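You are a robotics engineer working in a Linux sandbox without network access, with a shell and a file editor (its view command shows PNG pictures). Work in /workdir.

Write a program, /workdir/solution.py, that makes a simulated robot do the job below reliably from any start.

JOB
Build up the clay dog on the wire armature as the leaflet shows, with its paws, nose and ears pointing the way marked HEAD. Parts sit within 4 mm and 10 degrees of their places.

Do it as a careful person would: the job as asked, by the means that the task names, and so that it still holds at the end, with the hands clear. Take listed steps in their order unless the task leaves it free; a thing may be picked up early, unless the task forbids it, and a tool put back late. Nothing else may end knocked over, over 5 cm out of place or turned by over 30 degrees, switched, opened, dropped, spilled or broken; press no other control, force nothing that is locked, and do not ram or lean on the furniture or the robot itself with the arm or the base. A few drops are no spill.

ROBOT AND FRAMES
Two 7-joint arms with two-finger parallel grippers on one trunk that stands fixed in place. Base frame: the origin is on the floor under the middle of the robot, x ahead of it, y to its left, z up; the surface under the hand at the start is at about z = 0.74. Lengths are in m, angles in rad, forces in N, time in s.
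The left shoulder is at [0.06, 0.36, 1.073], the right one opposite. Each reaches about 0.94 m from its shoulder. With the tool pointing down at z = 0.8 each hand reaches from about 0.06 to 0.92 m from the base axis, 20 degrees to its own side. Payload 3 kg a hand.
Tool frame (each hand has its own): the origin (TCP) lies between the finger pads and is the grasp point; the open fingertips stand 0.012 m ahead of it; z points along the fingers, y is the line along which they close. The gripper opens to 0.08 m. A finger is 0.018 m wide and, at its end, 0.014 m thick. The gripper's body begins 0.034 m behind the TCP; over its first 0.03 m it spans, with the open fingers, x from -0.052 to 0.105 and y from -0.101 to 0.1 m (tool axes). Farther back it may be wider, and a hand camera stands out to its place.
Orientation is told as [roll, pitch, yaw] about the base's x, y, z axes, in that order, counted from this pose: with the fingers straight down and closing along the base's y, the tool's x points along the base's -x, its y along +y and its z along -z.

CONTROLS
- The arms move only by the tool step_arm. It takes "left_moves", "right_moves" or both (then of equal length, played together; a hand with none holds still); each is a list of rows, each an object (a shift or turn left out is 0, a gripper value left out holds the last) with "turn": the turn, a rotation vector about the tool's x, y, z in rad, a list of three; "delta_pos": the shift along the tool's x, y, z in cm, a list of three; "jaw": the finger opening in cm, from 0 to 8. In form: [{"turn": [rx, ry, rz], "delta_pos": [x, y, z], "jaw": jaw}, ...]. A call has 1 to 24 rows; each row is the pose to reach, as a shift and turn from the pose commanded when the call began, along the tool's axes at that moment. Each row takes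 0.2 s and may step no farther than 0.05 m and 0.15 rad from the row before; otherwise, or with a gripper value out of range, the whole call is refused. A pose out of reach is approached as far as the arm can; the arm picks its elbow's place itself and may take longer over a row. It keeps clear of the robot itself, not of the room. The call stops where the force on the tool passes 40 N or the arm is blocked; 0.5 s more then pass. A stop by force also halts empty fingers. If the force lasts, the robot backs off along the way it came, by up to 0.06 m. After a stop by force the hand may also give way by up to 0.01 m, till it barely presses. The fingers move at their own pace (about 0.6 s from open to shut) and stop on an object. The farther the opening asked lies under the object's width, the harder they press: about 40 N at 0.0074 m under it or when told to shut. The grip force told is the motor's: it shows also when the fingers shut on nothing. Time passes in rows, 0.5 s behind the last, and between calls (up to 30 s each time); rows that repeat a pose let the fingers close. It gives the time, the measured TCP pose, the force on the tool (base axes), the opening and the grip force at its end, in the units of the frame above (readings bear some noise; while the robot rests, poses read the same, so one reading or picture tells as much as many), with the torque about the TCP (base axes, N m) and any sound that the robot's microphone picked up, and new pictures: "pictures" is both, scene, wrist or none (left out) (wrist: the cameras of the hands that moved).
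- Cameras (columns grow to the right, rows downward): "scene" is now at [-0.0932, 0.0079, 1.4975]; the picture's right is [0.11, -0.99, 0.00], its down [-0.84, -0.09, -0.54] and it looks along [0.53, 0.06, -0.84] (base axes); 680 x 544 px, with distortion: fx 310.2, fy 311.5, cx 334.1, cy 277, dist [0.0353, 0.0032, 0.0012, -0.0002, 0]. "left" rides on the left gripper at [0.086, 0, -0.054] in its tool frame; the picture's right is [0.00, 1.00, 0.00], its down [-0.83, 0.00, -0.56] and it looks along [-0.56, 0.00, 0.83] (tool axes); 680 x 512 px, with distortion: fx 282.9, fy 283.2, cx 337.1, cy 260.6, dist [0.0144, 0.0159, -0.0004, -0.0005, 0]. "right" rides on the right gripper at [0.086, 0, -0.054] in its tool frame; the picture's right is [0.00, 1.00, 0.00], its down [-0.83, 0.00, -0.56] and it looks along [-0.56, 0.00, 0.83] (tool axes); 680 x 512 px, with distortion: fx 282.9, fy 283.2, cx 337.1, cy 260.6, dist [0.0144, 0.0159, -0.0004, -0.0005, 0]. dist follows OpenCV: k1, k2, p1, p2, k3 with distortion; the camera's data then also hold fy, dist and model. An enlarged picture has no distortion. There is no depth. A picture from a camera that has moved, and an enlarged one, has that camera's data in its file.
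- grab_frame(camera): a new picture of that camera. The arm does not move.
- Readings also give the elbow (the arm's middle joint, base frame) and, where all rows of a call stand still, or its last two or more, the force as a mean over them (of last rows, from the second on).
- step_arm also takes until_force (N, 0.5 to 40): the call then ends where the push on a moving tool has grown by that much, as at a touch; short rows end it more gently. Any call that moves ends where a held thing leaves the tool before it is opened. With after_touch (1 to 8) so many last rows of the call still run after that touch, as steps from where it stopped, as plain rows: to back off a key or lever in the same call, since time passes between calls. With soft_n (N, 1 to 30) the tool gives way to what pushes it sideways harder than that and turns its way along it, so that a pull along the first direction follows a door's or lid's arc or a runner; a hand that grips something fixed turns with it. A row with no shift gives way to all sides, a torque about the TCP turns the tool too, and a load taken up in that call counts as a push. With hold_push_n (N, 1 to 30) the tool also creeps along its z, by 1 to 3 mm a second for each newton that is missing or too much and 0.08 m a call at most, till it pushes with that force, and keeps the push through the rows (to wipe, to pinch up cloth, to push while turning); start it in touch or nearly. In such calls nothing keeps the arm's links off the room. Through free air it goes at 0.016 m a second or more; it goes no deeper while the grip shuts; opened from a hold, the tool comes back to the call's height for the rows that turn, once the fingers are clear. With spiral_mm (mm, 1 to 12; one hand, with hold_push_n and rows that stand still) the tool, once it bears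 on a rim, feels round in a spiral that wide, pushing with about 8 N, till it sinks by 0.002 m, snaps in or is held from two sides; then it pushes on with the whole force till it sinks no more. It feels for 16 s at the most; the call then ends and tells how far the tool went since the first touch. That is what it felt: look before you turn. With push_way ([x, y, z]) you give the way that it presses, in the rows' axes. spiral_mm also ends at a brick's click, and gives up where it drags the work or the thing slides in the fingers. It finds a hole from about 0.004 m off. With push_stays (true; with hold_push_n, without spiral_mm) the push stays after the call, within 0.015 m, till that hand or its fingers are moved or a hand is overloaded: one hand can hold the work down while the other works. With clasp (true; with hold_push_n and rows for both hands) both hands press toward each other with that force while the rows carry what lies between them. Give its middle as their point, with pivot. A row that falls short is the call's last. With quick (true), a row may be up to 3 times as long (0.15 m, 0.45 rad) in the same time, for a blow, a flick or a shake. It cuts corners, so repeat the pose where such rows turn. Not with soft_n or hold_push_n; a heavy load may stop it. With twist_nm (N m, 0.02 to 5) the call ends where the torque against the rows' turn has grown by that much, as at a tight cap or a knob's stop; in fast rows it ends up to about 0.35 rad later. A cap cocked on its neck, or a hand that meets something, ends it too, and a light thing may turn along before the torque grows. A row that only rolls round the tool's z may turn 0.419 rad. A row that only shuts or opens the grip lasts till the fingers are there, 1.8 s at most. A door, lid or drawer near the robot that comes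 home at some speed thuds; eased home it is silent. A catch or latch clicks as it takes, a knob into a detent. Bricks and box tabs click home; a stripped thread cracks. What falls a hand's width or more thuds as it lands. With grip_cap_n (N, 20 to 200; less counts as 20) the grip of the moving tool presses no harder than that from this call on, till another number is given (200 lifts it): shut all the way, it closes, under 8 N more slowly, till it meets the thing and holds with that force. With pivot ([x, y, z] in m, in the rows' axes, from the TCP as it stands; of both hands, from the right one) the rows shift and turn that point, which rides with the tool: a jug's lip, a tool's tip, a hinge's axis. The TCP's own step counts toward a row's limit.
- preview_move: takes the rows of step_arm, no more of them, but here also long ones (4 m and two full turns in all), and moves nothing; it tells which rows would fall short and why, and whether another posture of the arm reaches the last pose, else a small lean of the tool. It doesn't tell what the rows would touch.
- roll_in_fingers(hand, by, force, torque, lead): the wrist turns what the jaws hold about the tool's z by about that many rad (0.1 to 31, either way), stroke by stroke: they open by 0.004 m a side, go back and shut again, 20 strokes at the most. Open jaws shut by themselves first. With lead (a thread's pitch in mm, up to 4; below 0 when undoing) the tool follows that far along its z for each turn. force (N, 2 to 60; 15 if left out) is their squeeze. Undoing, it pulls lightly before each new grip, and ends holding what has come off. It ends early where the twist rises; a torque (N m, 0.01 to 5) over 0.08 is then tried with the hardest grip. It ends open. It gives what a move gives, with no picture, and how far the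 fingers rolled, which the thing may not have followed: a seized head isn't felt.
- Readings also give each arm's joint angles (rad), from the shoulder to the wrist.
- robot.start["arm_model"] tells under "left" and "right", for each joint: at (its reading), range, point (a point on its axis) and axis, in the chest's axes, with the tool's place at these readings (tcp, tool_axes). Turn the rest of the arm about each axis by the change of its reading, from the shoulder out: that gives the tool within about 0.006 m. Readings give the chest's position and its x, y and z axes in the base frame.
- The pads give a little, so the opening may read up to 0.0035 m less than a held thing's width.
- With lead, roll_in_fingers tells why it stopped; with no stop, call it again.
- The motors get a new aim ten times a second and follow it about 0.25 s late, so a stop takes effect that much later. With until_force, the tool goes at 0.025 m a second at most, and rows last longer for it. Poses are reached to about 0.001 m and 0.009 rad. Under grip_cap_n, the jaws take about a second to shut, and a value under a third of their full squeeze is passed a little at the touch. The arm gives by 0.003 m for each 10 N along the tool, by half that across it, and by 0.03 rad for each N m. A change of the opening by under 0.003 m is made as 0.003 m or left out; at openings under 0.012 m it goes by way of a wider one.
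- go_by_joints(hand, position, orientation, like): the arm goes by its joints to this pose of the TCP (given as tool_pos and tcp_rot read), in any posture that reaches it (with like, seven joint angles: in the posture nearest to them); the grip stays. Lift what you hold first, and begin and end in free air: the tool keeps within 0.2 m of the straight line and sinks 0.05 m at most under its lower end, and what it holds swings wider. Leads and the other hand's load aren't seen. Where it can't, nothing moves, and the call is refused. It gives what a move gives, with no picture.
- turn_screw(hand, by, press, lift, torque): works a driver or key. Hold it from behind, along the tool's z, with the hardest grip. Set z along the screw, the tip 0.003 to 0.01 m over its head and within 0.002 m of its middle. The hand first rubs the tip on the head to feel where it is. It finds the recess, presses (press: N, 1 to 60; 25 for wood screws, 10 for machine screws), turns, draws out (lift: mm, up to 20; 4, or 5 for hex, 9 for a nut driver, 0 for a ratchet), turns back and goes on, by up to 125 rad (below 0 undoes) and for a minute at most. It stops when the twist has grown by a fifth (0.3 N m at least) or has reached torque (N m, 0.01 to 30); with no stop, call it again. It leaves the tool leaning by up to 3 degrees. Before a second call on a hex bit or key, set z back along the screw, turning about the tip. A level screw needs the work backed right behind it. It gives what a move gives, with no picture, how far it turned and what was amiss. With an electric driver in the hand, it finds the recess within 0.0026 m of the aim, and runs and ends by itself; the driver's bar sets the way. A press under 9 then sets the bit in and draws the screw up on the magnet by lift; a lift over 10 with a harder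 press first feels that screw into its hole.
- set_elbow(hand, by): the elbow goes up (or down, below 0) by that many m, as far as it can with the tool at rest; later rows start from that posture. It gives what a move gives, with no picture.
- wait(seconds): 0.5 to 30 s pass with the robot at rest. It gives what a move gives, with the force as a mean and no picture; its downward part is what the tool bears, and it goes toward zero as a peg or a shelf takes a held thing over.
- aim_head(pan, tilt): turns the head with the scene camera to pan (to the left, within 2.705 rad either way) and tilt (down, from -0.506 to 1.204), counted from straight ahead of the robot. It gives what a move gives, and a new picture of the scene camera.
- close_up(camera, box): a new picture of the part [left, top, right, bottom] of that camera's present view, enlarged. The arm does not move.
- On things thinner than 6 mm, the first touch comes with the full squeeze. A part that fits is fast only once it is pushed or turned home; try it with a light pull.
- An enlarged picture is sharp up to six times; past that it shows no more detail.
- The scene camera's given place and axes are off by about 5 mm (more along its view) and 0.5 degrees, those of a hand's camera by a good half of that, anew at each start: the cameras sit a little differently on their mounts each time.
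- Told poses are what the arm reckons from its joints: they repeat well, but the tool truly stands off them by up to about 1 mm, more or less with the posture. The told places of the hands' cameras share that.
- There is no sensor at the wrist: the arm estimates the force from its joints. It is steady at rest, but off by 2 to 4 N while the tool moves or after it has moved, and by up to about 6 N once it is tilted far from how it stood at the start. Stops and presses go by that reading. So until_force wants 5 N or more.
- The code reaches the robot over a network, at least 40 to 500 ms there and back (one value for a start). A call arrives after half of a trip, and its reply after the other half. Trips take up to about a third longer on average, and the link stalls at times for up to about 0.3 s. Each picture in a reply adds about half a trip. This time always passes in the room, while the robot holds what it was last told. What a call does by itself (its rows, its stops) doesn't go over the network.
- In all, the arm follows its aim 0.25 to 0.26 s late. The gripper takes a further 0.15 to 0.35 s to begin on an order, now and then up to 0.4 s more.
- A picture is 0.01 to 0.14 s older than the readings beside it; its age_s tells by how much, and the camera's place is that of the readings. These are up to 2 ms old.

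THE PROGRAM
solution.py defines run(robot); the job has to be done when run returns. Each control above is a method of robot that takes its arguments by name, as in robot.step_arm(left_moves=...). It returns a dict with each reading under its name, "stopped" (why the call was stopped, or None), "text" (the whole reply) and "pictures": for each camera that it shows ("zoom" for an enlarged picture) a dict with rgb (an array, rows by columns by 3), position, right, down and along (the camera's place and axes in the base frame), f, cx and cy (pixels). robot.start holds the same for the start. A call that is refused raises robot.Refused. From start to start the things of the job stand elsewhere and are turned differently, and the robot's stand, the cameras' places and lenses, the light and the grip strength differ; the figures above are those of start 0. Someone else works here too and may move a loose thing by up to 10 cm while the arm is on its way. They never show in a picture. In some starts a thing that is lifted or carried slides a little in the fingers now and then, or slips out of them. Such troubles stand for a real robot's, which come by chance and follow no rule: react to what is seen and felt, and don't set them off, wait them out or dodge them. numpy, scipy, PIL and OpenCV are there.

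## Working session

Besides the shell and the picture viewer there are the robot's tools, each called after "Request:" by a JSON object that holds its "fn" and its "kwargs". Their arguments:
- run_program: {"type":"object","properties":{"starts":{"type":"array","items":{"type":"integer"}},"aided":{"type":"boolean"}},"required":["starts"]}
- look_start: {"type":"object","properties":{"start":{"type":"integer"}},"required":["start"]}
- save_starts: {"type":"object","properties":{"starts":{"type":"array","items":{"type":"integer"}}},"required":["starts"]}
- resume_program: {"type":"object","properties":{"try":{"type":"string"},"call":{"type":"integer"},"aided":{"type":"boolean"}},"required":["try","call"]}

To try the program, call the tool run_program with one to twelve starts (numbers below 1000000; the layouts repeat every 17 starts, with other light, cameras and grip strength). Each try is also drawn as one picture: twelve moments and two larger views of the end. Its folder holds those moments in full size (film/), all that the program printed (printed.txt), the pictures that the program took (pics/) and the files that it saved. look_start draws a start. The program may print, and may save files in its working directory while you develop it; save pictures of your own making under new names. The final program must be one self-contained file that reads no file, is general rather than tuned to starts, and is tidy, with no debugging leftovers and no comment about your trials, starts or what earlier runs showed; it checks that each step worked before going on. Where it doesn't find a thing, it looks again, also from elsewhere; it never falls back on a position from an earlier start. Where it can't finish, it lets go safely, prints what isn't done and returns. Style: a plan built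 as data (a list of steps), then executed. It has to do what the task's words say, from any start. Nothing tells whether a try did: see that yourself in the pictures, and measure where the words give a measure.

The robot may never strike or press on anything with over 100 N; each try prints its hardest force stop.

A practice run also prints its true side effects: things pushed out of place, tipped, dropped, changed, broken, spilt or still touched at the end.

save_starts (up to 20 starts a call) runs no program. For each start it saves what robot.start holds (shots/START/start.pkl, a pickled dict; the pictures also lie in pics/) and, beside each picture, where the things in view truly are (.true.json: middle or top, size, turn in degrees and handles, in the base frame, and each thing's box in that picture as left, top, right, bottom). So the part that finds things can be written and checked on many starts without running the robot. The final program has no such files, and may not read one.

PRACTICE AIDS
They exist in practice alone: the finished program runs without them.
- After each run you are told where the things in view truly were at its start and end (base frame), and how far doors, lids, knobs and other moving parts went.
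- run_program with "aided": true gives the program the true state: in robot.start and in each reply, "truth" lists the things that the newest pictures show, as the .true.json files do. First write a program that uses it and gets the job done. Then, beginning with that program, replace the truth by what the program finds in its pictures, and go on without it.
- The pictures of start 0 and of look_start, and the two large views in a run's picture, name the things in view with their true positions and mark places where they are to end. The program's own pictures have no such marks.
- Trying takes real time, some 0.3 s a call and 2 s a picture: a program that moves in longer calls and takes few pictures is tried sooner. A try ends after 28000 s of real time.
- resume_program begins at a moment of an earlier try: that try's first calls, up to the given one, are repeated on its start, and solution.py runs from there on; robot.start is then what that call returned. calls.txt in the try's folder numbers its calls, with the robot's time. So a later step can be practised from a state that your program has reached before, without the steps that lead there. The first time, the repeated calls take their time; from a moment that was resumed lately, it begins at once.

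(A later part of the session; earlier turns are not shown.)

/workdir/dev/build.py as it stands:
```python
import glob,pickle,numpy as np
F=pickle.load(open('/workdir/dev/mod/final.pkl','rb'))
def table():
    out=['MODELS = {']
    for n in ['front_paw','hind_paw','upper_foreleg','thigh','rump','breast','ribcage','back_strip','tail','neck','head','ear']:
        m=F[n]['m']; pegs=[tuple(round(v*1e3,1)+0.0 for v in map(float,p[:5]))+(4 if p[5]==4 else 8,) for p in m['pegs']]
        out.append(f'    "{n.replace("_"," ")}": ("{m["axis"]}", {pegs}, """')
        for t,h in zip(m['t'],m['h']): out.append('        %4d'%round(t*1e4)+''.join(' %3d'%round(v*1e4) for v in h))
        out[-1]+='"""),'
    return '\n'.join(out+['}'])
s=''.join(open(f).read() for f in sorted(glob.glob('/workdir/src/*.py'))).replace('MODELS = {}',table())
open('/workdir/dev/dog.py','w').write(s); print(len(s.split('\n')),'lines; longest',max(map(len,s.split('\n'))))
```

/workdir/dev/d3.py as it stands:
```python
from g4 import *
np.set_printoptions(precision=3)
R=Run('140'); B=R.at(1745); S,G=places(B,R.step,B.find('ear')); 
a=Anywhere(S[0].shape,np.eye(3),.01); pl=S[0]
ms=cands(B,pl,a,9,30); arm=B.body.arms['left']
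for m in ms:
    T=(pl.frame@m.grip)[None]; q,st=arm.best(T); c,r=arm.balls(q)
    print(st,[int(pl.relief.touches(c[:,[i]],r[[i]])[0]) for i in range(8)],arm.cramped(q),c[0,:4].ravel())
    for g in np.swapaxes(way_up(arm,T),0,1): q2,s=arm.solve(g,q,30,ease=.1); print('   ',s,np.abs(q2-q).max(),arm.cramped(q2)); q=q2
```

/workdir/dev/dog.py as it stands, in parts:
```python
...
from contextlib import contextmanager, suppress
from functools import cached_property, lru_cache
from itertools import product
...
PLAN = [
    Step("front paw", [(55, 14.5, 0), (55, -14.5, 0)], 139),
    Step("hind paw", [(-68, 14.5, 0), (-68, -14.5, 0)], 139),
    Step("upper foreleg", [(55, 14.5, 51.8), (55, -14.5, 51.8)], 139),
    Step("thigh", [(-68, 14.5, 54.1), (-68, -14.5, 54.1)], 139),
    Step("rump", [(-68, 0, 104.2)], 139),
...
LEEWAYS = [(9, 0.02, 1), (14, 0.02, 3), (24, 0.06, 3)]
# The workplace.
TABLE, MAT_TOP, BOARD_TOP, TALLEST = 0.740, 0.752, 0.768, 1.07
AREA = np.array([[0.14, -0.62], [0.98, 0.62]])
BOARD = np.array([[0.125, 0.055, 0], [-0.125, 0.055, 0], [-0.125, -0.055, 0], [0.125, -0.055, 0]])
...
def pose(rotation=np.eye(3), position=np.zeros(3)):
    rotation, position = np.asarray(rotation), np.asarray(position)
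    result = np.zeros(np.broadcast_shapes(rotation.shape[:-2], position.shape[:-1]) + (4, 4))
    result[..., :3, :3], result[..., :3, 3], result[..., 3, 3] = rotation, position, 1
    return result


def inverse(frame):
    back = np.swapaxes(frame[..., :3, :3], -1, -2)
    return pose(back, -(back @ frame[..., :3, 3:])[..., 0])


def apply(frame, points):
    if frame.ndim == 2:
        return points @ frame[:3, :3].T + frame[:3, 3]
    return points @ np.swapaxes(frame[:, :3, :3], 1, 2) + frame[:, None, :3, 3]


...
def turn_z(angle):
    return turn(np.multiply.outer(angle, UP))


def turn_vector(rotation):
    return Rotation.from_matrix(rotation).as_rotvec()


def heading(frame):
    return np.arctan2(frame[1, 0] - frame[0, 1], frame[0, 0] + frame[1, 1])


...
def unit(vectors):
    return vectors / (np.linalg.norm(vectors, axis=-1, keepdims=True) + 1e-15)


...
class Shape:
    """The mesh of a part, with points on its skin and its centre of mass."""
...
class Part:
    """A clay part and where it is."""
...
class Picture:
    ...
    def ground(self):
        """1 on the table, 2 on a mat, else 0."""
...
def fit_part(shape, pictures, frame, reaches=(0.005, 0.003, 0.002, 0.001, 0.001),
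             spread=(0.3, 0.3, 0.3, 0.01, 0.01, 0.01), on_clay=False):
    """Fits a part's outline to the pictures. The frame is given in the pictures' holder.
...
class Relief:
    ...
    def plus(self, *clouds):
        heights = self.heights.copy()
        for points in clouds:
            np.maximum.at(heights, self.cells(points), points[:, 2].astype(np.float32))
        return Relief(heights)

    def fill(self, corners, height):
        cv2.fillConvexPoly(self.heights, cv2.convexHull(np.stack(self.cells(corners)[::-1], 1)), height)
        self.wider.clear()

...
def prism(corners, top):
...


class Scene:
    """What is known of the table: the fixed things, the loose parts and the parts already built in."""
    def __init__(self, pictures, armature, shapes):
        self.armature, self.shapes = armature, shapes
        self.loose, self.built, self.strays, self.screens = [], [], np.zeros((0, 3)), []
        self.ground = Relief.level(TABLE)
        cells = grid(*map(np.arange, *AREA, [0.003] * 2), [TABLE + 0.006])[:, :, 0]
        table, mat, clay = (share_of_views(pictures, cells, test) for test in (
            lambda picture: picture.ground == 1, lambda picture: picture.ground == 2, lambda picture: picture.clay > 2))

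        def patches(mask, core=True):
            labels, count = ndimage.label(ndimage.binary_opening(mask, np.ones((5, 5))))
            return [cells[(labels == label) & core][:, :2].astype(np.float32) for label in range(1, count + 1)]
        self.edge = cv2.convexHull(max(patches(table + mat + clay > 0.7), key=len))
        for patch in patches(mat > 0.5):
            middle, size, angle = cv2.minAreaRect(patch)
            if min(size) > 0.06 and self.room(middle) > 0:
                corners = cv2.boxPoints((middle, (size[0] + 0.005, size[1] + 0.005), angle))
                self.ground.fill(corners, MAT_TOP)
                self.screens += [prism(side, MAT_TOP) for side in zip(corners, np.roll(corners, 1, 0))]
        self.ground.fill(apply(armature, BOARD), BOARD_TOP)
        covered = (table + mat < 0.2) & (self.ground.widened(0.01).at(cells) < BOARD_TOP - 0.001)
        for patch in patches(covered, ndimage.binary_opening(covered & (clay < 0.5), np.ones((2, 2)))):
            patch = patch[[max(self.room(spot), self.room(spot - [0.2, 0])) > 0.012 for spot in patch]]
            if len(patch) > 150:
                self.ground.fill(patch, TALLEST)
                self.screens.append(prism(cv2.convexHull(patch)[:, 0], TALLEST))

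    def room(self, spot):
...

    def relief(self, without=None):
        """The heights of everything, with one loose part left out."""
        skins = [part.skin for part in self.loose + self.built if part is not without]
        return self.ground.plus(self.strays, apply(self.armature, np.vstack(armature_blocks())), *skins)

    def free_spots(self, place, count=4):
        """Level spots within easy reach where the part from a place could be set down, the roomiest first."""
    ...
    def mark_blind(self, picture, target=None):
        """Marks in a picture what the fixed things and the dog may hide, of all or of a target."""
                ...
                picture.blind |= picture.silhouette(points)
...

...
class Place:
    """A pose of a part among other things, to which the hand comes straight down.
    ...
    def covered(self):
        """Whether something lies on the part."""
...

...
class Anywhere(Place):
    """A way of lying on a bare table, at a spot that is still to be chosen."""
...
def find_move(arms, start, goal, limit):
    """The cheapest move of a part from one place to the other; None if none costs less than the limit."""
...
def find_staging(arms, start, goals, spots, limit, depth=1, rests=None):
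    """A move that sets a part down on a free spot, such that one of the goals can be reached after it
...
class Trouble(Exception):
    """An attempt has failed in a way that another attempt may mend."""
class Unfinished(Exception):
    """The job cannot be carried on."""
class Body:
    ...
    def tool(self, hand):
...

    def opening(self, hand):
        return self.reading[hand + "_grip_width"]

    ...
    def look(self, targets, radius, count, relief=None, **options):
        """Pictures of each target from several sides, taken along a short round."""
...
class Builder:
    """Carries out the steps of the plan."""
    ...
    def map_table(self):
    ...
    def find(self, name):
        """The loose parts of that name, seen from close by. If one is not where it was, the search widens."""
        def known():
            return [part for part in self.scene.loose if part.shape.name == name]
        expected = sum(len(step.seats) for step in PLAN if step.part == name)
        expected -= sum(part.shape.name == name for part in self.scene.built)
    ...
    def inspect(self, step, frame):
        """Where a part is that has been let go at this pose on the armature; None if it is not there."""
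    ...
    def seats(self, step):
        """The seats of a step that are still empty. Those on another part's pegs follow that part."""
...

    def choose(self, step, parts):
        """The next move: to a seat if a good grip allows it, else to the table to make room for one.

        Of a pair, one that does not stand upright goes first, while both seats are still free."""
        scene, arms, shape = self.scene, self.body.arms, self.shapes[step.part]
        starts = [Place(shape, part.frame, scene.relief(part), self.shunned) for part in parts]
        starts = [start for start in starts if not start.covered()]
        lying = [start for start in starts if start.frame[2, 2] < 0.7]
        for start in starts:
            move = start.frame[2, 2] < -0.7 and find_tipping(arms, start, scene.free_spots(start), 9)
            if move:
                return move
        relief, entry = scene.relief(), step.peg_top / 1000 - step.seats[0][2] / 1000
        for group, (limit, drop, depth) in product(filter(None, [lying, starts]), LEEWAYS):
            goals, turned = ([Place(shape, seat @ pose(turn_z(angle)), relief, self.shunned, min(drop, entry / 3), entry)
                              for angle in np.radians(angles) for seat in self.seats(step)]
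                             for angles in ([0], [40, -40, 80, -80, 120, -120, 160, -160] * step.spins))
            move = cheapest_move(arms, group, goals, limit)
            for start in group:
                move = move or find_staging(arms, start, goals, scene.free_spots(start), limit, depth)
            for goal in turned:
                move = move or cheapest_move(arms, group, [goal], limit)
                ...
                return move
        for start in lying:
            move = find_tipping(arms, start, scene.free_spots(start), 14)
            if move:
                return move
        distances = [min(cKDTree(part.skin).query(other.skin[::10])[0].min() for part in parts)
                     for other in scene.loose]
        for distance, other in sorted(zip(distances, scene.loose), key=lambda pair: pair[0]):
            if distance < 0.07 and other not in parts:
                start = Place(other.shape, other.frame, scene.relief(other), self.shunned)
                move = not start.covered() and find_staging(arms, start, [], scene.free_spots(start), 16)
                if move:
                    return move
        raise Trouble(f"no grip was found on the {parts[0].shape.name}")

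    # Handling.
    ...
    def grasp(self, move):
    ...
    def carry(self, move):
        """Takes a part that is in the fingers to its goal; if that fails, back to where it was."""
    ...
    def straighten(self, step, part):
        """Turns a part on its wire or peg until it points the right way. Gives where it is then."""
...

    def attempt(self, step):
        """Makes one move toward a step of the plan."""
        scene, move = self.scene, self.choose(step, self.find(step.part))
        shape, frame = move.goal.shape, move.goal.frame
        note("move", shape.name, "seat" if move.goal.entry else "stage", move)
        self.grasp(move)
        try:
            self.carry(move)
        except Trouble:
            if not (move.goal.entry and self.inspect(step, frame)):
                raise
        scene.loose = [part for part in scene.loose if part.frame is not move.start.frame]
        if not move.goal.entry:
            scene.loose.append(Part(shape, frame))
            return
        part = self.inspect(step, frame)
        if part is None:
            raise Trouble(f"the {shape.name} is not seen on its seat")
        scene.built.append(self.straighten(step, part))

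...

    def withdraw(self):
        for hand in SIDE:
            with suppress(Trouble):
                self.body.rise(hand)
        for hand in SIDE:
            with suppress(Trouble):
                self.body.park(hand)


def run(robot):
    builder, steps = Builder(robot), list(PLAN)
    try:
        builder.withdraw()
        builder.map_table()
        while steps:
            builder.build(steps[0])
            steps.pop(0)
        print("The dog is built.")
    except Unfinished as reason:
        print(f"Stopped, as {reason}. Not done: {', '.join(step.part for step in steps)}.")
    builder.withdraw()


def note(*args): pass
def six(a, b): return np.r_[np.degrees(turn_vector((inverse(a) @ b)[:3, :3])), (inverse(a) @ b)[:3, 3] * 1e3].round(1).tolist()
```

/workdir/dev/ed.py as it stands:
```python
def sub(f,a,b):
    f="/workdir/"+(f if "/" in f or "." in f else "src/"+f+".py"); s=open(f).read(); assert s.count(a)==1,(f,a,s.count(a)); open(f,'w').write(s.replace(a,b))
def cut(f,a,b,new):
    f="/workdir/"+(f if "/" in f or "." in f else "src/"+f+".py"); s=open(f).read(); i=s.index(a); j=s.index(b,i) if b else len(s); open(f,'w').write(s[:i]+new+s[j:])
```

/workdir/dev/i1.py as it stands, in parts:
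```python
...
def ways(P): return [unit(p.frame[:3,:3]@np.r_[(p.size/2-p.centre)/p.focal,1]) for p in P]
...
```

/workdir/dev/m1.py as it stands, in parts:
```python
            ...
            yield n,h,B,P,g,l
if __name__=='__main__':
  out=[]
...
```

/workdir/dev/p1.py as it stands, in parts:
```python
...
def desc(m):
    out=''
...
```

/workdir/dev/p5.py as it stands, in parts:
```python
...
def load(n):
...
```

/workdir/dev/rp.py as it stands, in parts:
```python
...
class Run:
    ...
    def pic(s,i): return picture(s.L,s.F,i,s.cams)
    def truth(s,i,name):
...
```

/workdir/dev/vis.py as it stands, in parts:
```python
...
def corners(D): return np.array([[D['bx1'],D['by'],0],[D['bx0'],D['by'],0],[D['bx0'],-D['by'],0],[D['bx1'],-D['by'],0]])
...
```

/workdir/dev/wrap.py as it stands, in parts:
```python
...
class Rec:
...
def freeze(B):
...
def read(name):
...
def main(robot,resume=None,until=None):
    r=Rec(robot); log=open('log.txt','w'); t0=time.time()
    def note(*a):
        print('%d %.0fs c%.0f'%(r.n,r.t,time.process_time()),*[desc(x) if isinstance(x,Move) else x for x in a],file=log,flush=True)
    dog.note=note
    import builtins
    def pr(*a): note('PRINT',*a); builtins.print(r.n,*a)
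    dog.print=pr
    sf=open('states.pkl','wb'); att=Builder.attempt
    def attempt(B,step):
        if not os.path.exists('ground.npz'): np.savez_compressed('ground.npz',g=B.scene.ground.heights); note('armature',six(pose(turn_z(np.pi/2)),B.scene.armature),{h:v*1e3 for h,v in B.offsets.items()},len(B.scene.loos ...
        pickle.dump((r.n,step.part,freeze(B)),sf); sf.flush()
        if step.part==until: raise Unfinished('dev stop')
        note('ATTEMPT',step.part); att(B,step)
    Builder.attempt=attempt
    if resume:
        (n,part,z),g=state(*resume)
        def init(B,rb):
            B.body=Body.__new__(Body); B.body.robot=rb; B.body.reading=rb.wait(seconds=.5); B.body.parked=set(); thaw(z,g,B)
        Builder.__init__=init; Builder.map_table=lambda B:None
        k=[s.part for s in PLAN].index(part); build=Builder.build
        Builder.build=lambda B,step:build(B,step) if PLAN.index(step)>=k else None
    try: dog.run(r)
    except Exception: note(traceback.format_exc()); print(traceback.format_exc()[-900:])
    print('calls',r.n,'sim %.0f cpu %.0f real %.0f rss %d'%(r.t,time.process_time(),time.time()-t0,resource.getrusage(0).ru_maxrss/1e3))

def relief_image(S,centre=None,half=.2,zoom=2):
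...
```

View /workdir/v/a.png

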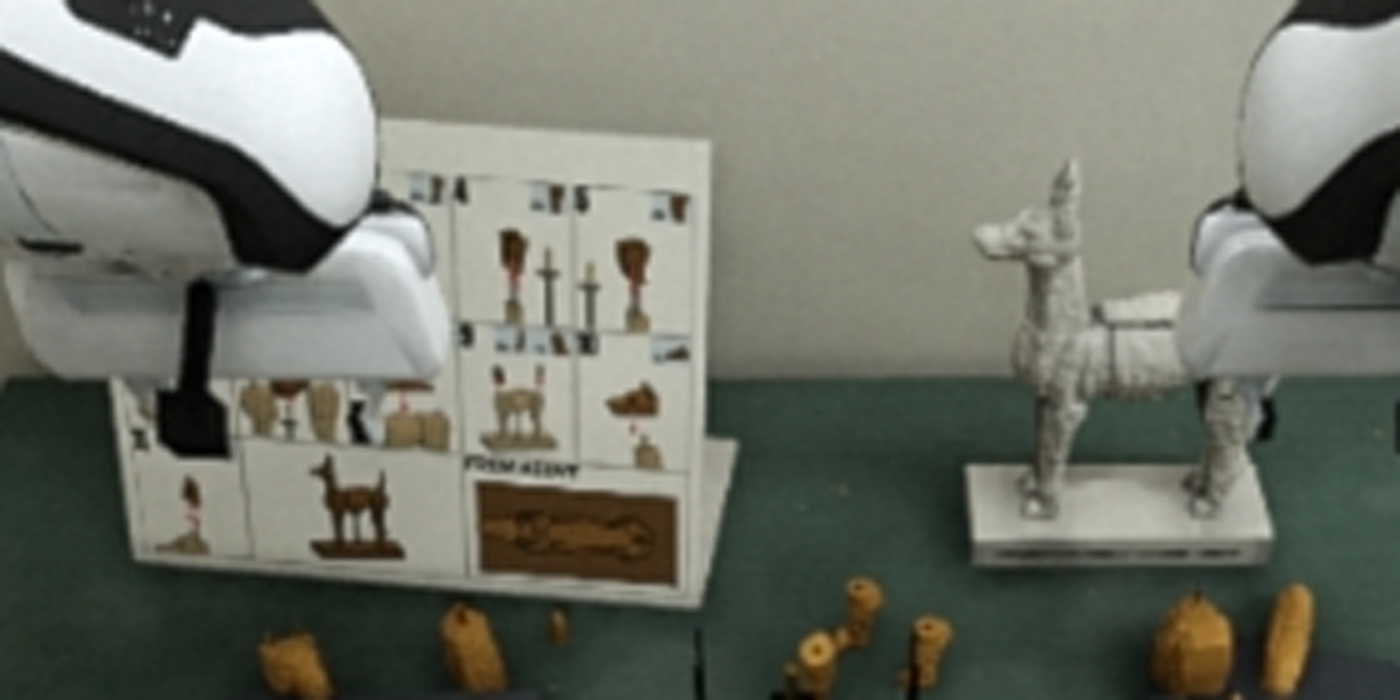

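```bash
cd /workdir/dev; export OMP_NUM_THREADS=1 OPENBLAS_NUM_THREADS=1; cat > d4.py <<'E'
from rp import *
np.set_printoptions(precision=3)
st=pickle.load(open('/workdir/shots/4/start.pkl','rb')); s=st['pictures']['scene']
def ray(u,v):
    x,y=cv2.undistortPoints(np.array([[[170+u/5-.4,100+v/5-.4]]]),np.array([[s['f'],0,s['cx']],[0,s['fy'],s['cy']],[0,0,1]]),s['dist'])[0,0]; return x*s['right']+y*s['down']+s['along']
def at(u,v,z=.74): r=ray(u,v); return s['position']+r*(z-s['position'][2])/r[2]
A,Bk,Lf=at(700,605),at(738,441),at(135,560); print(A,Bk,Lf,np.linalg.norm(A-Bk),np.linalg.norm(A-Lf))
for z in np.arange(.95,1.08,.02):
    p=at(710,143,z); d=(p-A)@unit(Bk-A); print(round(z,2),p,round(d,3),round((p-A)@unit(Lf-A),3),np.degrees(np.arctan2(d,z-.74)).round(1))
print(at(975,565),at(1270,563),at(975,543,.765),at(966,467,.765),at(1070,160,1.02))
E
python3 d4.py
```

```text
[0.711 0.08  0.74 ] [0.895 0.057 0.74 ] [0.76  0.497 0.74 ] 0.18596343897875092 0.4200652852987976
0.95 [0.947 0.068 0.95 ] 0.235 0.015 48.3
0.97 [0.909 0.065 0.97 ] 0.198 0.008 40.8
0.99 [0.871 0.063 0.99 ] 0.161 0.001 32.9
1.01 [0.834 0.06  1.01 ] 0.125 -0.005 24.8
1.03 [0.796 0.058 1.03 ] 0.088 -0.012 16.8
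1.05 [0.759 0.055 1.05 ] 0.051 -0.019 9.3
1.07 [0.721 0.053 1.07 ] 0.014 -0.026 2.4
[ 0.751 -0.122  0.74 ] [ 0.75 -0.34  0.74] [ 0.746 -0.12   0.765] [ 0.831 -0.119  0.765] [ 0.793 -0.158  1.02 ]
```

```bash
cd /workdir/dev; export OMP_NUM_THREADS=1 OPENBLAS_NUM_THREADS=1; python3 - <<'E'
from ed import *
sub('a_head','TABLE, MAT_TOP, BOARD_TOP, TALLEST = 0.740, 0.752, 0.768, 1.07\n','TABLE, MAT_TOP, BOARD_TOP, TALLEST = 0.740, 0.752, 0.768, 1.05\nLEAFLET_WIDTH, LEAFLET_LEAN = 0.42, 0.29\n')
sub('f_scene','''                self.ground.fill(patch, TALLEST)
                self.screens.append(prism(cv2.convexHull(patch)[:, 0], TALLEST))
''','''                self.add_tall(cv2.convexHull(patch)[:, 0])

    def add_tall(self, corners):
        """Adds a tall thing with that footprint. The leaflet, known by its width, leans back."""
        front = min(np.roll(corners, -1, 0) - corners, key=lambda side: side[1])
        back = unit(front[::-1] * [-1, 1])
        foot = corners[corners @ back < (corners @ back).min() + 0.02]
        lean = LEAFLET_LEAN * (abs(np.ptp(foot @ unit(front)) - LEAFLET_WIDTH) < 0.07)
        note("tall", round(np.ptp(foot @ unit(front)), 3), np.degrees(np.arctan2(back[1], back[0])).round(), lean)
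        for height in np.arange(0, TALLEST - TABLE - 0.025, 0.01):
            self.ground.fill(corners + lean * height * back, TABLE + 0.03 + height)
        self.screens.append(prism(corners, TALLEST))
''')
sub('p_build','def choose(self, step, parts):','def choose(self, step, parts, leeways):')
sub('p_build','product(filter(None, [lying, starts]), LEEWAYS)','product(filter(None, [lying, starts]), leeways)')
E
python3 build.py; cat > d5.py <<'E'
from rp import *
import dog
dog.note=lambda *a:print('  ',*a)
ims=[]
for run in sys.argv[1:]:
    R=Run(run); Z=wrap.read(R.dir+'/states.pkl'); B=R.at(Z[0][0]); P=[R.pic(i) for i in sorted(R.F)[:36]]; print(run)
    S=Scene(P,B.scene.armature,B.shapes); S.loose=B.scene.loose; np.savez_compressed(R.dir+'/ground.npz',g=S.ground.heights); ims.append(wrap.relief_image(S,zoom=.3))
ims+=[ims[0]*0]*(-len(ims)%4); cv2.imwrite('/workdir/v/a.png',np.vstack([np.hstack(ims[i:i+4]) for i in range(0,len(ims),4)]))
E
python3 d5.py 136 137 140 141 144 147 148 122 124 127 130 131 | paste - - - ; python3 d3.py | head -9
```

```text
1845 lines; longest 161
136	   tall 0.423 0.0 0.29	   tall 0.219 0.0 0.0
137	   tall 0.216 0.0 0.0	   tall 0.42 0.0 0.29
140	   tall 0.423 -7.0 0.29	   tall 0.219 0.0 0.0
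141	   tall 0.42 -7.0 0.29	   tall 0.219 0.0 0.0
   tall 0.058 -37.0 0.0	144	   tall 0.219 0.0 0.0
   tall 0.42 -2.0 0.29	147	   tall 0.424 -9.0 0.29
   tall 0.216 -3.0 0.0	148	   tall 0.423 0.0 0.29
   tall 0.219 0.0 0.0	122	   tall 0.219 0.0 0.0
   tall 0.42 -1.0 0.29	   tall 0.054 -30.0 0.0	124
   tall 0.42 -7.0 0.29	   tall 0.219 0.0 0.0	   tall 0.053 -41.0 0.0
127	   tall 0.222 0.0 0.0	   tall 0.42 -2.0 0.29
130	   tall 0.359 -9.0 0.29	   tall 0.165 0.0 0.0
131	   tall 0.423 1.0 0.29	   tall 0.219 0.0 0.0
grip 2.1 lean 1.5 l inf 0.0 r inf 0.0 3.6 l w15 | up  0 tilt+45 roll -0 az-158 c0.0 drop0 | up  0 tilt+45 roll +0 az 172 c0.0 drop0
grip 3.4 lean 0.2 l inf 0.0 r inf 0.0 3.6 l w14 | up  0 tilt-15 roll +0 az   7 c0.0 drop0 | up  0 tilt-15 roll +0 az -22 c0.0 drop0
grip 3.7 lean 0.2 l inf 0.0 r inf 0.0 3.8 l w15 | up  0 tilt-15 roll +0 az  -0 c0.0 drop0 | up  0 tilt-15 roll +0 az -30 c0.0 drop0
grip 3.8 lean 1.5 l inf 0.0 r inf 0.0 5.3 l w14 | up  0 tilt+45 roll -0 az-165 c0.0 drop0 | up  0 tilt+45 roll +0 az 165 c0.0 drop0
grip 4.4 lean 0.2 l inf 0.0 r inf 0.0 4.8 l w15 | up  0 tilt-15 roll +0 az  15 c0.0 drop0 | up  0 tilt-15 roll +0 az -15 c0.2 drop1
grip 4.5 lean 0.2 l inf 0.0 r inf 0.0 4.9 l w15 | up  0 tilt-15 roll +0 az  -8 c0.0 drop0 | up  0 tilt-15 roll +0 az -38 c0.2 drop1
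grip 4.6 lean 1.5 l inf 0.0 r inf 0.0 6.1 l w14 | up  0 tilt+45 roll -0 az-173 c0.0 drop0 | up  0 tilt+45 roll +0 az 158 c0.0 drop0
grip 4.9 lean 0.2 l inf 0.0 r inf 0.0 5.0 l w15 | up  0 tilt-15 roll +0 az -15 c0.0 drop0 | up  0 tilt-15 roll +0 az -45 c0.0 drop0
grip 5.1 lean 1.5 l inf 0.0 r inf 0.0 6.5 l w14 | up  0 tilt+45 roll -0 az 180 c0.0 drop0 | up  0 tilt+45 roll +0 az 150 c0.0 drop0
```

View /workdir/v/a.png

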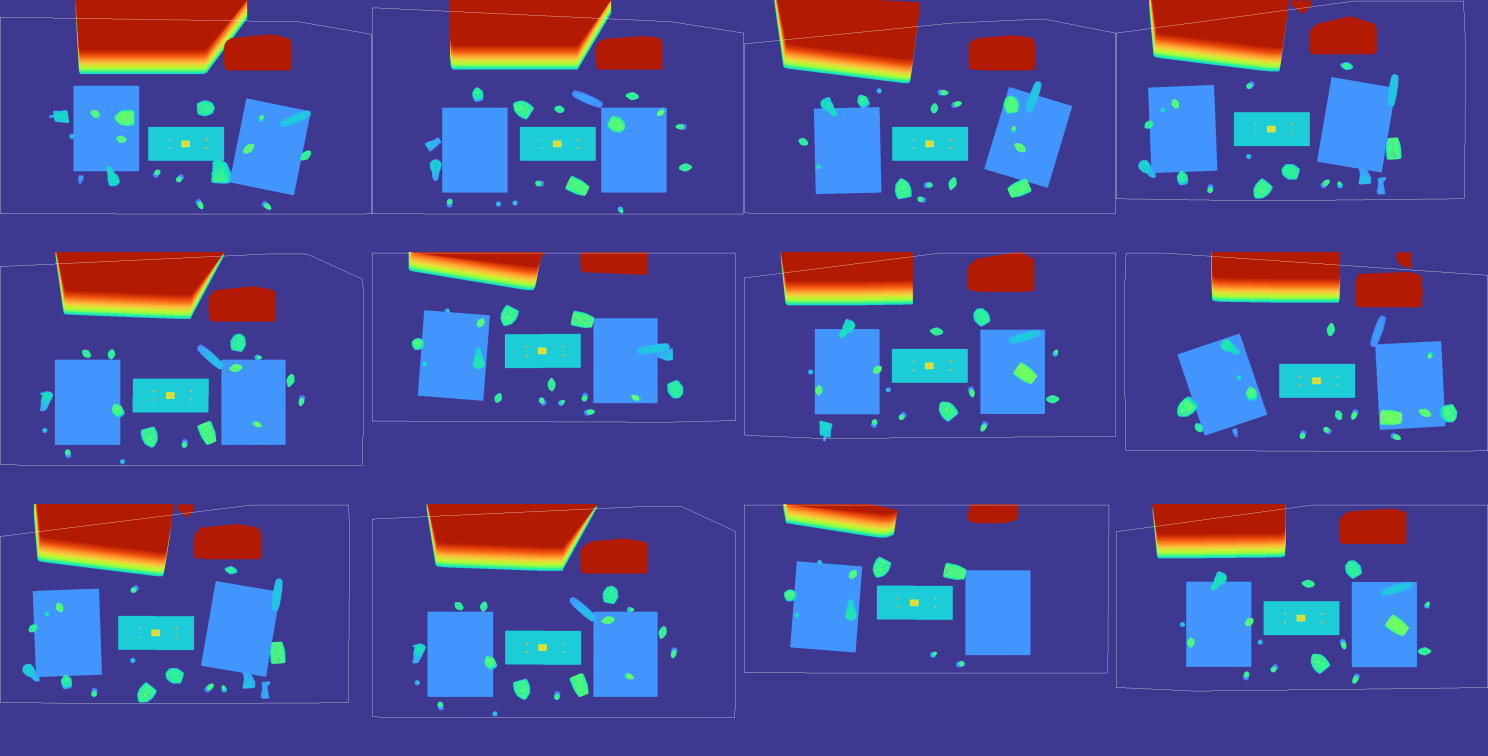

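```bash
cd /workdir/dev; export OMP_NUM_THREADS=1 OPENBLAS_NUM_THREADS=1; cat > d3.py <<'E'
from g4 import *
R=Run('140'); B=R.at(1745); parts=B.find('ear'); t=time.process_time()
try: print(wrap.desc(B.choose(R.step,parts,LEEWAYS)))
except Trouble as e: print(e)
print(time.process_time()-t)
B.scene.built=[]
print(wrap.desc(B.choose.__func__ and find_staging(B.body.arms,(s:=Place(parts[0].shape,parts[0].frame,B.scene.relief(parts[0]))),[],B.scene.free_spots(s),9)))
E
python3 d3.py
```

```text
no grip was found on the ear
51.485921669
5.5 l w14 | (0.677 0.168) up  0 tilt-15 roll +0 az   7 c0.0 drop0 | (0.351 -0.175) up  0 tilt-15 roll +0 az   7 c0.0 drop0
```

```bash
cd /workdir/dev; export OMP_NUM_THREADS=1 OPENBLAS_NUM_THREADS=1; python3 - <<'E'
from ed import *
sub('p_build','''            if distance < 0.07 and other not in parts:
                start = Place(other.shape, other.frame, scene.relief(other), self.shunned)
                move = not start.covered() and find_staging(arms, start, [], scene.free_spots(start), 16)
                if move:
                    return move
        raise Trouble(f"no grip was found on the {parts[0].shape.name}")
''','''            move = distance < 0.07 and other not in parts and self.aside(other)
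            if move:
                return move
        raise Trouble(f"no grip was found on the {shape.name}")

    def aside(self, part):
        """A move that takes a loose part to a free spot, if there is one."""
        start = Place(part.shape, part.frame, self.scene.relief(part), self.shunned)
        return not start.covered() and find_staging(self.body.arms, start, [], self.scene.free_spots(start), 16)

    def hemmed_in(self, step):
        """The loose parts of a step that will be hard to take once the dog stands in the way."""
        scene, arms, shape = self.scene, self.body.arms, self.shapes[step.part]
        dog = scene.ground.plus(*[apply(scene.armature, self.shapes[done.part].skin + np.array(seat) / 1000)
                                  for done in PLAN[:PLAN.index(step) + 1] for seat in done.seats])
        parts = []
        for part in scene.called(step.part):
            away = Anywhere(shape, part.frame[:3, :3], 0.005)
            now = find_move(arms, Place(shape, part.frame, scene.ground), away, 14)
            if now and not find_move(arms, Place(shape, part.frame, dog), away, now.cost + 5):
                parts.append(part)
        return parts
''')
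cut('p_build','    def attempt(self, step):','    def withdraw(self):','''    def perform(self, step, move):
        """Makes a move, and notes where the part is afterwards."""
        scene, shape, frame = self.scene, move.goal.shape, move.goal.frame
        note("move", shape.name, "seat" if move.goal.entry else "stage", move)
        self.grasp(move)
        try:
            self.carry(move)
        except Trouble:
            if not (move.goal.entry and self.inspect(step, frame)):
                raise
        scene.loose = [part for part in scene.loose if part.frame is not move.start.frame]
        if not move.goal.entry:
            scene.loose.append(Part(shape, frame))
            return
        part = self.inspect(step, frame)
        if part is None:
            raise Trouble(f"the {shape.name} is not seen on its seat")
        scene.built.append(self.straighten(step, part))

    def prepare(self, step):
        """Moves the parts of a step out of any nook that the growing dog would close."""
        for _ in range(3):
            if not self.hemmed_in(step):
                return
            self.find(step.part)
            for move in filter(None, map(self.aside, self.hemmed_in(step))):
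                with suppress(Trouble):
                    self.perform(step, move)

    def build(self, step):
        """Fills the seats of a step. The more often a part is merely set down, the more leeway is given."""
        detours = 0
        for _ in range(self.ATTEMPTS * len(step.seats)):
            try:
                note("ATTEMPT", self, step)
                move = self.choose(step, self.find(step.part), LEEWAYS[min(detours // 3, 2):])
                self.perform(step, move)
                detours = 0 if move.goal.entry else detours + 1
            except Trouble as trouble:
                print(f"Trying again, as {trouble}.")
            if not self.seats(step):
                return
        raise Unfinished(f"the {step.part} could not be put on")

''')
sub('p_build','''        builder.map_table()
        while steps:''','''        builder.map_table()
        for step in steps:
            builder.prepare(step)
        while steps:''')
sub('p_build','''        def known():
            return [part for part in self.scene.loose if part.shape.name == name]
''','''        known = partial(self.scene.called, name)
''')
sub('a_head','from functools import cached_property, lru_cache','from functools import cached_property, lru_cache, partial')
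sub('f_scene','''    def relief(self, without=None):''','''    def called(self, name):
        return [part for part in self.loose if part.shape.name == name]

    def relief(self, without=None):''')
cut('dev/wrap.py','    def note(*a):','    dog.note=note','''    def note(*a):
        if a[0]=='ATTEMPT': snap(*a[1:]); a=(a[0],a[2].part)
        print('%d %.0fs c%.0f'%(r.n,r.t,time.process_time()),*[desc(x) if isinstance(x,Move) else x for x in a],file=log,flush=True)
''')
cut('dev/wrap.py',"    sf=open('states.pkl','wb')","    if resume:","""    sf=open('states.pkl','wb')
    def snap(B,step):
        if not os.path.exists('ground.npz'): np.savez_compressed('ground.npz',g=B.scene.ground.heights); note('armature',six(pose(turn_z(np.pi/2)),B.scene.armature),{h:v*1e3 for h,v in B.offsets.items()},len(B.scene.loose))
        pickle.dump((r.n,step.part,freeze(B)),sf); sf.flush()
        if step.part==until: raise Unfinished('dev stop')
    prep=Builder.prepare
    def prepare(B,step):
        if step is PLAN[0]: snap(B,step)
        prep(B,step)
    Builder.prepare=prepare
""")
sub('dev/wrap.py',"Builder.map_table=lambda B:None","Builder.map_table=lambda B:None; Builder.prepare=lambda B,s:None")
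E
python3 build.py; cat > d6.py <<'E'
from rp import *
for run in sys.argv[1:]:
    R=Run(run); Z=wrap.read(R.dir+'/states.pkl'); B=R.at(Z[0][0]); t=time.process_time()
    print(run,[(p.shape.name,(p.centre*1e3).round().tolist()) for s in PLAN for p in B.hemmed_in(s)],round(time.process_time()-t),flush=True)
E
python3 d6.py 136 137 140 141 144 & python3 d6.py 147 148 122 108 116; wait
```

```text
1879 lines; longest 161
136 [] 47
147 [] 51
148 [] 32
137 [('back strip', [649.0, -99.0, 747.0])] 45
122 [('back strip', [715.0, -254.0, 747.0])] 37
140 [('ear', [676.0, 169.0, 751.0])] 36
108 [] 34
141 [] 36
144 [] 32Traceback (most recent call last):
  File "/workdir/dev/d6.py", line 3, in <module>
    R=Run(run); Z=wrap.read(R.dir+'/states.pkl'); B=R.at(Z[0][0]); t=time.process_time()
                  ~~~~~~~~~^^^^^^^^^^^^^^^^^^^^^
  File "/workdir/dev/wrap.py", line 41, in read
    with open(name,'rb') as f:
         ~~~~^^^^^^^^^^^
FileNotFoundError: [Errno 2] No such file or directory: '/workdir/runs/013_start116/states.pkl'
```

```bash
cd /workdir/dev; export OMP_NUM_THREADS=1 OPENBLAS_NUM_THREADS=1; cat t11.py; for r in 136 137 141 147 148; do grep -E "ear" ../runs/016_start$r/log.txt | grep -E "measure|inspect|move" | cut -c1-150; echo; done; python3 - <<'E'
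from rp import *
R=Run('137'); print(R.L[0][2]['truth'][0]); print([t for t in R.L[0][2]['truth'] if 'ear' in t['name']])
E
```

```text
from rp import *
for run in sys.argv[1:]:
  R=Run(run); H={}
  for i,(n,kw,r) in enumerate(R.L):
    if isinstance(r,str): continue
    for t in r.get('truth') or []:
        c=np.array(t['centre'])
        if t['name'].startswith('clay') and c[2]>.78 and np.hypot(c[0]-.52,c[1])<.16 and c[2]<1.02 and t.get('tilt',0)<10 and max(r.get('left_grip_force',9),r.get('right_grip_force',9))<5:
            v=t.get('yaw',t.get('turn')); k=[q for q in H if q[0]==t['name'] and np.abs(np.array(q[1:])/1e3-c).max()<.008]
            k=k[0] if k else (t['name'],*(c*1e3).round().astype(int).tolist()); L=H.setdefault(k,[])
            if not L or abs(L[-1][1]-v)>1.5 : L.append((i,v))
  print(run)
  for k,L in H.items():
    if len(L)>1 and abs(L[-1][1]+90)<40 or 3.5<abs(L[-1][1]+90)<40: print('  ',k[0][5:],k[1:],' '.join('%d:%+.0f'%(i,v+90) for i,v in L))
1455 2507s c169 move ear stage 4.7 r w15 | (0.393 0.349) up100 tilt+25 roll -0 az 176 c0.0 drop0 | (0.355 -0.404) up 98 tilt+23 roll +7 az  -3 c0.8 dr
1475 2564s c169 measure ear right [-0.1, 0.1, 2.9, 0.1, -0.0, -0.6] 0.95
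1516 2628s c179 move ear seat 13.0 r w15 | (0.357 -0.404) up100 tilt+55 roll -4 az  -3 c0.0 drop0 | (0.491 0.071) up  0 tilt-45 roll +0 az   7 c0.2 dr
1535 2671s c179 measure ear right [1.1, 1.9, -2.8, -0.2, -0.7, 0.7] 0.96
1563 2720s c180 inspect ear [0.4, 0.7, -5.3, 0.3, -0.2, -0.1] 0.57
1594 2770s c183 inspect ear [0.0, -0.3, 0.0, -0.4, 0.2, 0.1] 0.58
1610 2794s c195 move ear stage 7.8 l w10 | (0.526 0.380) up  1 tilt+30 roll +1 az -10 c0.0 drop0 | (0.356 0.345) up  0 tilt+30 roll +0 az -10 c0.0 dro
1629 2842s c196 measure ear left [-0.3, 0.2, 2.3, -0.3, -0.4, 0.2] 0.98
1655 2886s c198 move ear seat 1.3 r w15 | (0.355 0.343) up  1 tilt -0 roll +0 az  65 c0.0 drop0 | (0.512 0.070) up  0 tilt +0 roll +0 az 140 c0.0 drop
1675 2921s c198 measure ear right [-1.1, -0.7, 4.0, 0.8, 0.8, -0.3] 0.96
1704 2964s c199 inspect ear [-0.1, 0.4, 3.3, 0.0, -0.3, -0.2] 0.63

1393 2380s c163 move ear seat 1.4 r w15 | (0.300 0.198) up  0 tilt -0 roll +0 az 125 c0.0 drop0 | (0.489 0.073) up  0 tilt +0 roll +0 az -35 c0.0 drop
1413 2418s c164 measure ear right [-0.5, -0.4, -5.6, 0.8, 0.2, 0.1] 0.97
1442 2464s c164 inspect ear [-0.2, 0.5, 11.9, -0.3, 0.7, -0.2] 0.62
1473 2513s c166 inspect ear [0.5, 0.1, -5.1, -0.4, -0.1, -0.0] 0.59
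1505 2563s c169 inspect ear [-0.5, 0.0, 7.0, 0.3, -0.1, 0.0] 0.61
1537 2614s c172 inspect ear [0.5, -0.0, -7.1, 0.3, 0.2, -0.0] 0.6
1569 2664s c175 inspect ear [-0.5, 0.1, 4.5, -0.1, -0.2, 0.0] 0.62
1601 2712s c178 inspect ear [0.8, 0.3, -9.0, -0.2, -0.6, -0.1] 0.61
1633 2762s c181 inspect ear [-0.1, -0.1, 1.2, 0.3, -0.1, 0.1] 0.62
1649 2784s c183 move ear seat 1.6 r w15 | (0.303 0.143) up  0 tilt +0 roll +0 az 110 c0.0 drop0 | (0.510 0.074) up  0 tilt +0 roll +0 az -35 c0.0 drop
1669 2824s c183 measure ear right [-0.6, -0.1, 1.5, 0.7, 0.5, -1.0] 0.99
1698 2873s c184 inspect ear [-0.4, 0.6, 0.6, -0.2, -0.2, -0.2] 0.6

1687 3145s c198 move ear seat 1.1 l w15 | (0.613 0.464) up  0 tilt +0 roll +0 az -75 c0.0 drop0 | (0.538 0.170) up  0 tilt +0 roll +0 az -35 c0.0 drop
1707 3186s c198 measure ear left [-0.0, 0.6, -3.4, 0.5, 0.5, -1.3] 0.97
1736 3235s c199 inspect ear [0.2, 0.4, -0.3, -0.0, -0.3, -0.1] 0.67
1752 3260s c200 move ear seat 2.1 r w16 | (0.457 0.177) up  0 tilt +0 roll +0 az -13 c0.0 drop0 | (0.559 0.171) up  0 tilt +0 roll +0 az-140 c0.0 drop
1772 3300s c201 measure ear right [-0.2, -0.2, 1.0, 0.1, -0.2, -0.5] 0.93
1801 3352s c201 inspect ear [-0.2, 0.4, -0.6, 0.3, -0.4, -0.2] 0.51

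1505 2637s c183 move ear seat 1.3 l w15 | (0.607 0.443) up  1 tilt +0 roll -0 az-166 c0.0 drop0 | (0.638 0.122) up  0 tilt +0 roll +0 az -36 c0.0 drop
1525 2689s c183 measure ear left [-0.9, 0.2, 5.7, 1.0, 1.2, 0.2] 0.96
1554 2736s c184 inspect ear [-0.1, 0.4, 3.4, 0.6, 0.6, -0.2] 0.6
1586 2790s c187 inspect ear [0.6, -0.0, -5.9, 0.1, 0.2, -0.2] 0.58
1618 2840s c189 inspect ear [-0.2, 0.1, 6.7, 0.0, -0.2, 0.1] 0.58
1650 2891s c192 inspect ear [-0.3, 0.2, 3.6, -0.2, -0.2, -0.0] 0.58
1666 2914s c194 move ear seat 7.7 l w16 | (0.783 0.369) up  1 tilt -0 roll +0 az  -1 c2.2 drop0 | (0.659 0.122) up  0 tilt +0 roll +0 az  24 c0.0 drop
1685 2952s c195 measure ear left [0.6, 0.7, -0.5, 0.1, -0.3, -0.4] 0.98
1714 3001s c195 inspect ear [0.1, 0.3, 1.7, 0.1, 0.9, -0.1] 0.68

1656 2677s c154 move ear seat 1.7 r w15 | (0.520 0.138) up  0 tilt -0 roll +0 az -34 c0.0 drop0 | (0.591 0.071) up  0 tilt +0 roll +0 az 130 c0.0 drop
1675 2712s c155 measure ear right [-0.6, -0.2, -3.6, -0.3, -0.3, 0.3] 0.97
1704 2756s c155 inspect ear [0.0, 0.2, 1.0, 0.2, 0.2, -0.1] 0.54
1720 2777s c162 move ear stage 2.3 l w14 | (0.579 0.398) up  1 tilt+15 roll +0 az -83 c0.0 drop0 | (0.470 0.301) up  0 tilt+15 roll +0 az -83 c0.0 dro
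1740 2821s c162 measure ear left [-1.2, 0.3, 1.2, -1.0, -0.6, 0.7] 0.97
1765 2863s c164 move ear seat 1.7 l w15 | (0.471 0.302) up  0 tilt+15 roll +0 az -46 c0.0 drop0 | (0.612 0.072) up  0 tilt+15 roll +0 az -27 c0.0 drop
1785 2903s c165 measure ear left [0.2, 0.2, -0.3, 0.1, 0.1, -0.5] 0.97
1814 2949s c166 inspect ear [-0.3, 0.0, -0.2, 0.5, -0.4, 0.0] 0.58

{'name': 'clay front paw', 'centre': [0.303, 0.361, 0.766], 'size': [0.028, 0.019, 0.052], 'yaw': -6.0, 'tilt': 0, 'foot_top_z': [0.74, 0.792]}
[{'name': 'clay ear', 'centre': [0.3, 0.197, 0.755], 'size': [0.015, 0.015, 0.03], 'yaw': 73.0, 'tilt': 0, 'foot_top_z': [0.74, 0.77]}]
```

```bash
cd /workdir/dev; export OMP_NUM_THREADS=1 OPENBLAS_NUM_THREADS=1; sed -n '/"ear": (/,/^}/p' dog.py | cut -c1-110; cat > e1.py <<'E'
"""dataset of ear sightings with truth"""
from rp import *
def collect(run,name):
    R=Run(run); out=[]; lines=open(R.dir+'/log.txt').read().split('\n')
    for k,l in enumerate(lines):
        m=re.match(r'(\d+) \S+ \S+ (inspect|measure|ATTEMPT) '+name+r'( left| right)?',l)
        if not m: continue
        n=int(m[1]); B=R.at(n if m[2]=='ATTEMPT' else n-1); S=B.scene; sh=S.shapes[name]
        if m[2]=='ATTEMPT':
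            if any('no grip' in x for x in lines[k-1:k]): continue
            sets=[]
            for p in S.called(name):
                B.body.look([p.centre],.085,5,S.relief()); sets.append(('table',R.last,R.idx,p.centre))
        elif m[2]=='inspect':
            idx=[i for i in R.F if i<=n][-6:]; P=[R.pic(i) for i in idx]; W=ways(P)
            mid=np.linalg.lstsq(np.vstack([np.eye(3)-np.outer(w,w) for w in W]),np.concatenate([(np.eye(3)-np.outer(w,w))@p.eye for w,p in zip(W,P)]),rcond=None)[0]
            sets=[('head',P,idx,mid)]
        else:
            idx=[i for i in R.F if i<=n][-3:]; P=[R.pic(i) for i in idx]; h=m[3].strip()
            for p,i in zip(P,idx): t=R.tool(i-1,h); p.holder,p.screen=t,(t,R.L[i-1][2][h+'_grip_width'])
            sets=[('hand',P,idx,None)]
        for kind,P,idx,c in sets:
            T=[(t,p) for i,p in zip(idx,P) for t in R.truth(i,name)]
            if not T: continue
            t,p=min(T,key=lambda tp:np.linalg.norm(np.array(tp[0]['centre'])-(c if c is not None else tp[1].holder[:3,3])))
            if t['tilt']>4 or np.linalg.norm(np.array(t['centre'])-(c if c is not None else p.holder[:3,3]))>.03: continue
            F=pose(turn_z(np.radians(t['yaw']+180)),t['centre'])@pose(position=-(sh.vertices.min(0)+sh.vertices.max(0))/2)
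            if kind!='hand':
                for q in P: S.mark_blind(q,np.array(t['centre']))
            for q in P:
                for a in ('ground','gap','clay'): q.__dict__.pop(a,None)
            out.append((run,n,kind,P,inverse(p.holder)@F,t['tilt']))
    return out
if __name__=='__main__':
    D=sum([collect(r,sys.argv[1]) for r in ('136','137','140','141','147','148')],[]); pickle.dump(D,open('/tmp/%s.pkl'%sys.argv[1].replace(' ','_'),'wb')); print(len(D))
E
python3 e1.py ear; cat > e2.py <<'E'
from rp import *
D=pickle.load(open('/tmp/ear.pkl','rb')); sh=Shape('ear')
def err(q,F): return np.degrees(heading(inverse(F)@q.frame))
for kind in ('table','hand','head'):
  for run,n,k,P,F,tilt in D:
    if k!=kind: continue
    if k=='head': V=[fit_part(sh,P,F,reaches=(0.003,0.002,0.0015,0.001,0.001),spread=(s,s,0.2,0.0015,0.0015,0.0015),on_clay=True) for s in (.02,.003)]
    else: V=[fit_part(sh,P,F,spread=(s,s,.3,.01,.01,.01)) for s in (.3,.003)]
    print(kind,run,n,tilt,' | '.join('%5.1f %.2f %s'%(err(q,F),q.match,np.degrees(turn_vector((inverse(F)@q.frame)[:3,:3]))[:2].round(1)) for q in V))
E
python3 e2.py
```

```text
    "ear": ("z", [], """
           0  65  66  68  70  69  68  71  72  74  75  75  73  72  71  74  73  72  68  68  68  68  67  66  66
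          22  71  75  74  75  77  75  76  76  77  77  76  74  74  73  77  79  79  74  72  70  69  69  71  71
          67  67  76  80  79  74  71  74  74  73  73  74  76  77  75  72  72  72  73  72  71  70  71  72  68
         112  56  52  59  62  60  68  71  69  70  73  76  80  81  78  73  68  63  61  64  68  69  68  68  64
         156  49  38  44  48  48  52  56  60  64  67  71  76  76  74  70  66  61  59  60  63  61  59  60  56
         201  19  19  26  32  35  40  47  54  62  69  72  73  72  68  62  58  54  50  45  41  36  33  29  24
         223   6   7  14  20  25  31  38  45  53  61  65  69  70  65  60  56  49  43  38  33  28  24  19  13
         268  -5  -4   0   4   8  15  22  28  35  42  47  51  53  51  47  42  36  29  22  16  10   5  -1  -3
         290 -19 -20 -16 -12  -6   3  12  20  28  34  37  41  43  41  37  33  27  20  11   3  -5 -10 -14 -17""
}
33
table 136 1423 0  -3.4 0.85 [ 0.9 -0.2] |  -0.3 0.84 [ 0.1 -0. ]
table 136 1484 0  -3.5 0.85 [ 0.8 -0.1] |  -0.3 0.84 [0.1 0. ]
table 136 1594 0  -2.7 0.85 [ 0.7 -0.2] |   0.4 0.83 [ 0.1 -0. ]
table 136 1639 0  -2.2 0.94 [ 0.5 -0.1] |  -1.1 0.94 [ 0. -0.]
table 137 1361 0  -1.8 0.97 [0.1 0. ] |  -1.5 0.97 [0. 0.]
table 140 1666 0  -3.1 0.96 [ 0.6 -0. ] |  -1.5 0.96 [ 0.1 -0. ]
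table 141 1655 0   1.9 0.95 [-0.1 -0.4] |   1.2 0.95 [-0.  -0.1]
table 147 1473 0  -1.8 0.97 [ 0.5 -0. ] |  -0.5 0.96 [ 0. -0.]
table 148 1624 0  -1.4 0.95 [ 0.1 -0. ] |  -1.0 0.95 [ 0. -0.]
hand 136 1675 2  -2.7 0.94 [-1.1 -0.6] |  -4.1 0.93 [-0. -0.]
hand 137 1413 0  -2.4 0.98 [ 0.2 -0.1] |  -7.2 0.96 [-0. -0.]
hand 141 1707 1  -1.4 0.97 [-0.   0.7] |  -0.2 0.97 [0. 0.]
hand 147 1525 1   0.3 0.96 [-0.9  0.2] |  -1.6 0.95 [-0. -0.]
hand 148 1675 1  -3.0 0.97 [-0.7 -0.2] |  -5.6 0.97 [-0. -0.]
head 136 1704 1  -1.5 0.89 [-0.1  0.4] |  -1.8 0.89 [0. 0.]
head 137 1442 0   1.4 0.88 [-0.3  0.6] |   0.8 0.87 [-0.   0.1]
head 137 1473 0  -2.4 0.87 [0.  0.5] |  -2.5 0.86 [0.  0.1]
head 137 1505 0   0.7 0.85 [-0.2  0.6] |  -0.5 0.85 [0.  0.1]
head 137 1537 0  -1.8 0.87 [-0.1  0.6] |  -2.2 0.86 [-0.   0.1]
head 137 1569 0  -2.1 0.88 [0.1 0.5] |  -1.9 0.87 [0.  0.1]
head 137 1601 0  -2.1 0.87 [0.1 0.5] |  -1.6 0.87 [0.  0.1]
head 137 1633 0   0.4 0.86 [-0.1  0.7] |  -0.1 0.86 [-0.   0.1]
head 137 1698 0  -0.8 0.86 [ 0.1 -0.1] |  -0.4 0.85 [ 0. -0.]
head 140 1745 0  -0.5 0.84 [-0.2  0.3] |  -1.2 0.86 [-0.  0.]
head 141 1736 0  -0.5 0.86 [0.2 0.5] |   0.6 0.86 [0.  0.1]
head 141 1801 0  -1.8 0.86 [0.3 0.1] |  -0.7 0.85 [0. 0.]
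head 147 1554 0   0.5 0.86 [-0.   0.4] |   0.1 0.86 [-0.   0.1]
head 147 1586 0  -0.0 0.86 [-0.1  0.5] |  -0.6 0.88 [-0.   0.1]
head 147 1618 0  -0.4 0.88 [0.1 0.6] |  -0.1 0.88 [0.  0.1]
head 147 1650 0   1.0 0.89 [0.  0.5] |   0.8 0.89 [0.  0.1]
head 147 1714 0   0.1 0.81 [0.1 0. ] |   0.1 0.81 [0. 0.]
head 148 1704 0   1.2 0.82 [-0.   0.2] |   1.0 0.82 [-0.  0.]
head 148 1814 0  -0.5 0.82 [0.1 0.3] |  -0.4 0.82 [0. 0.]
```

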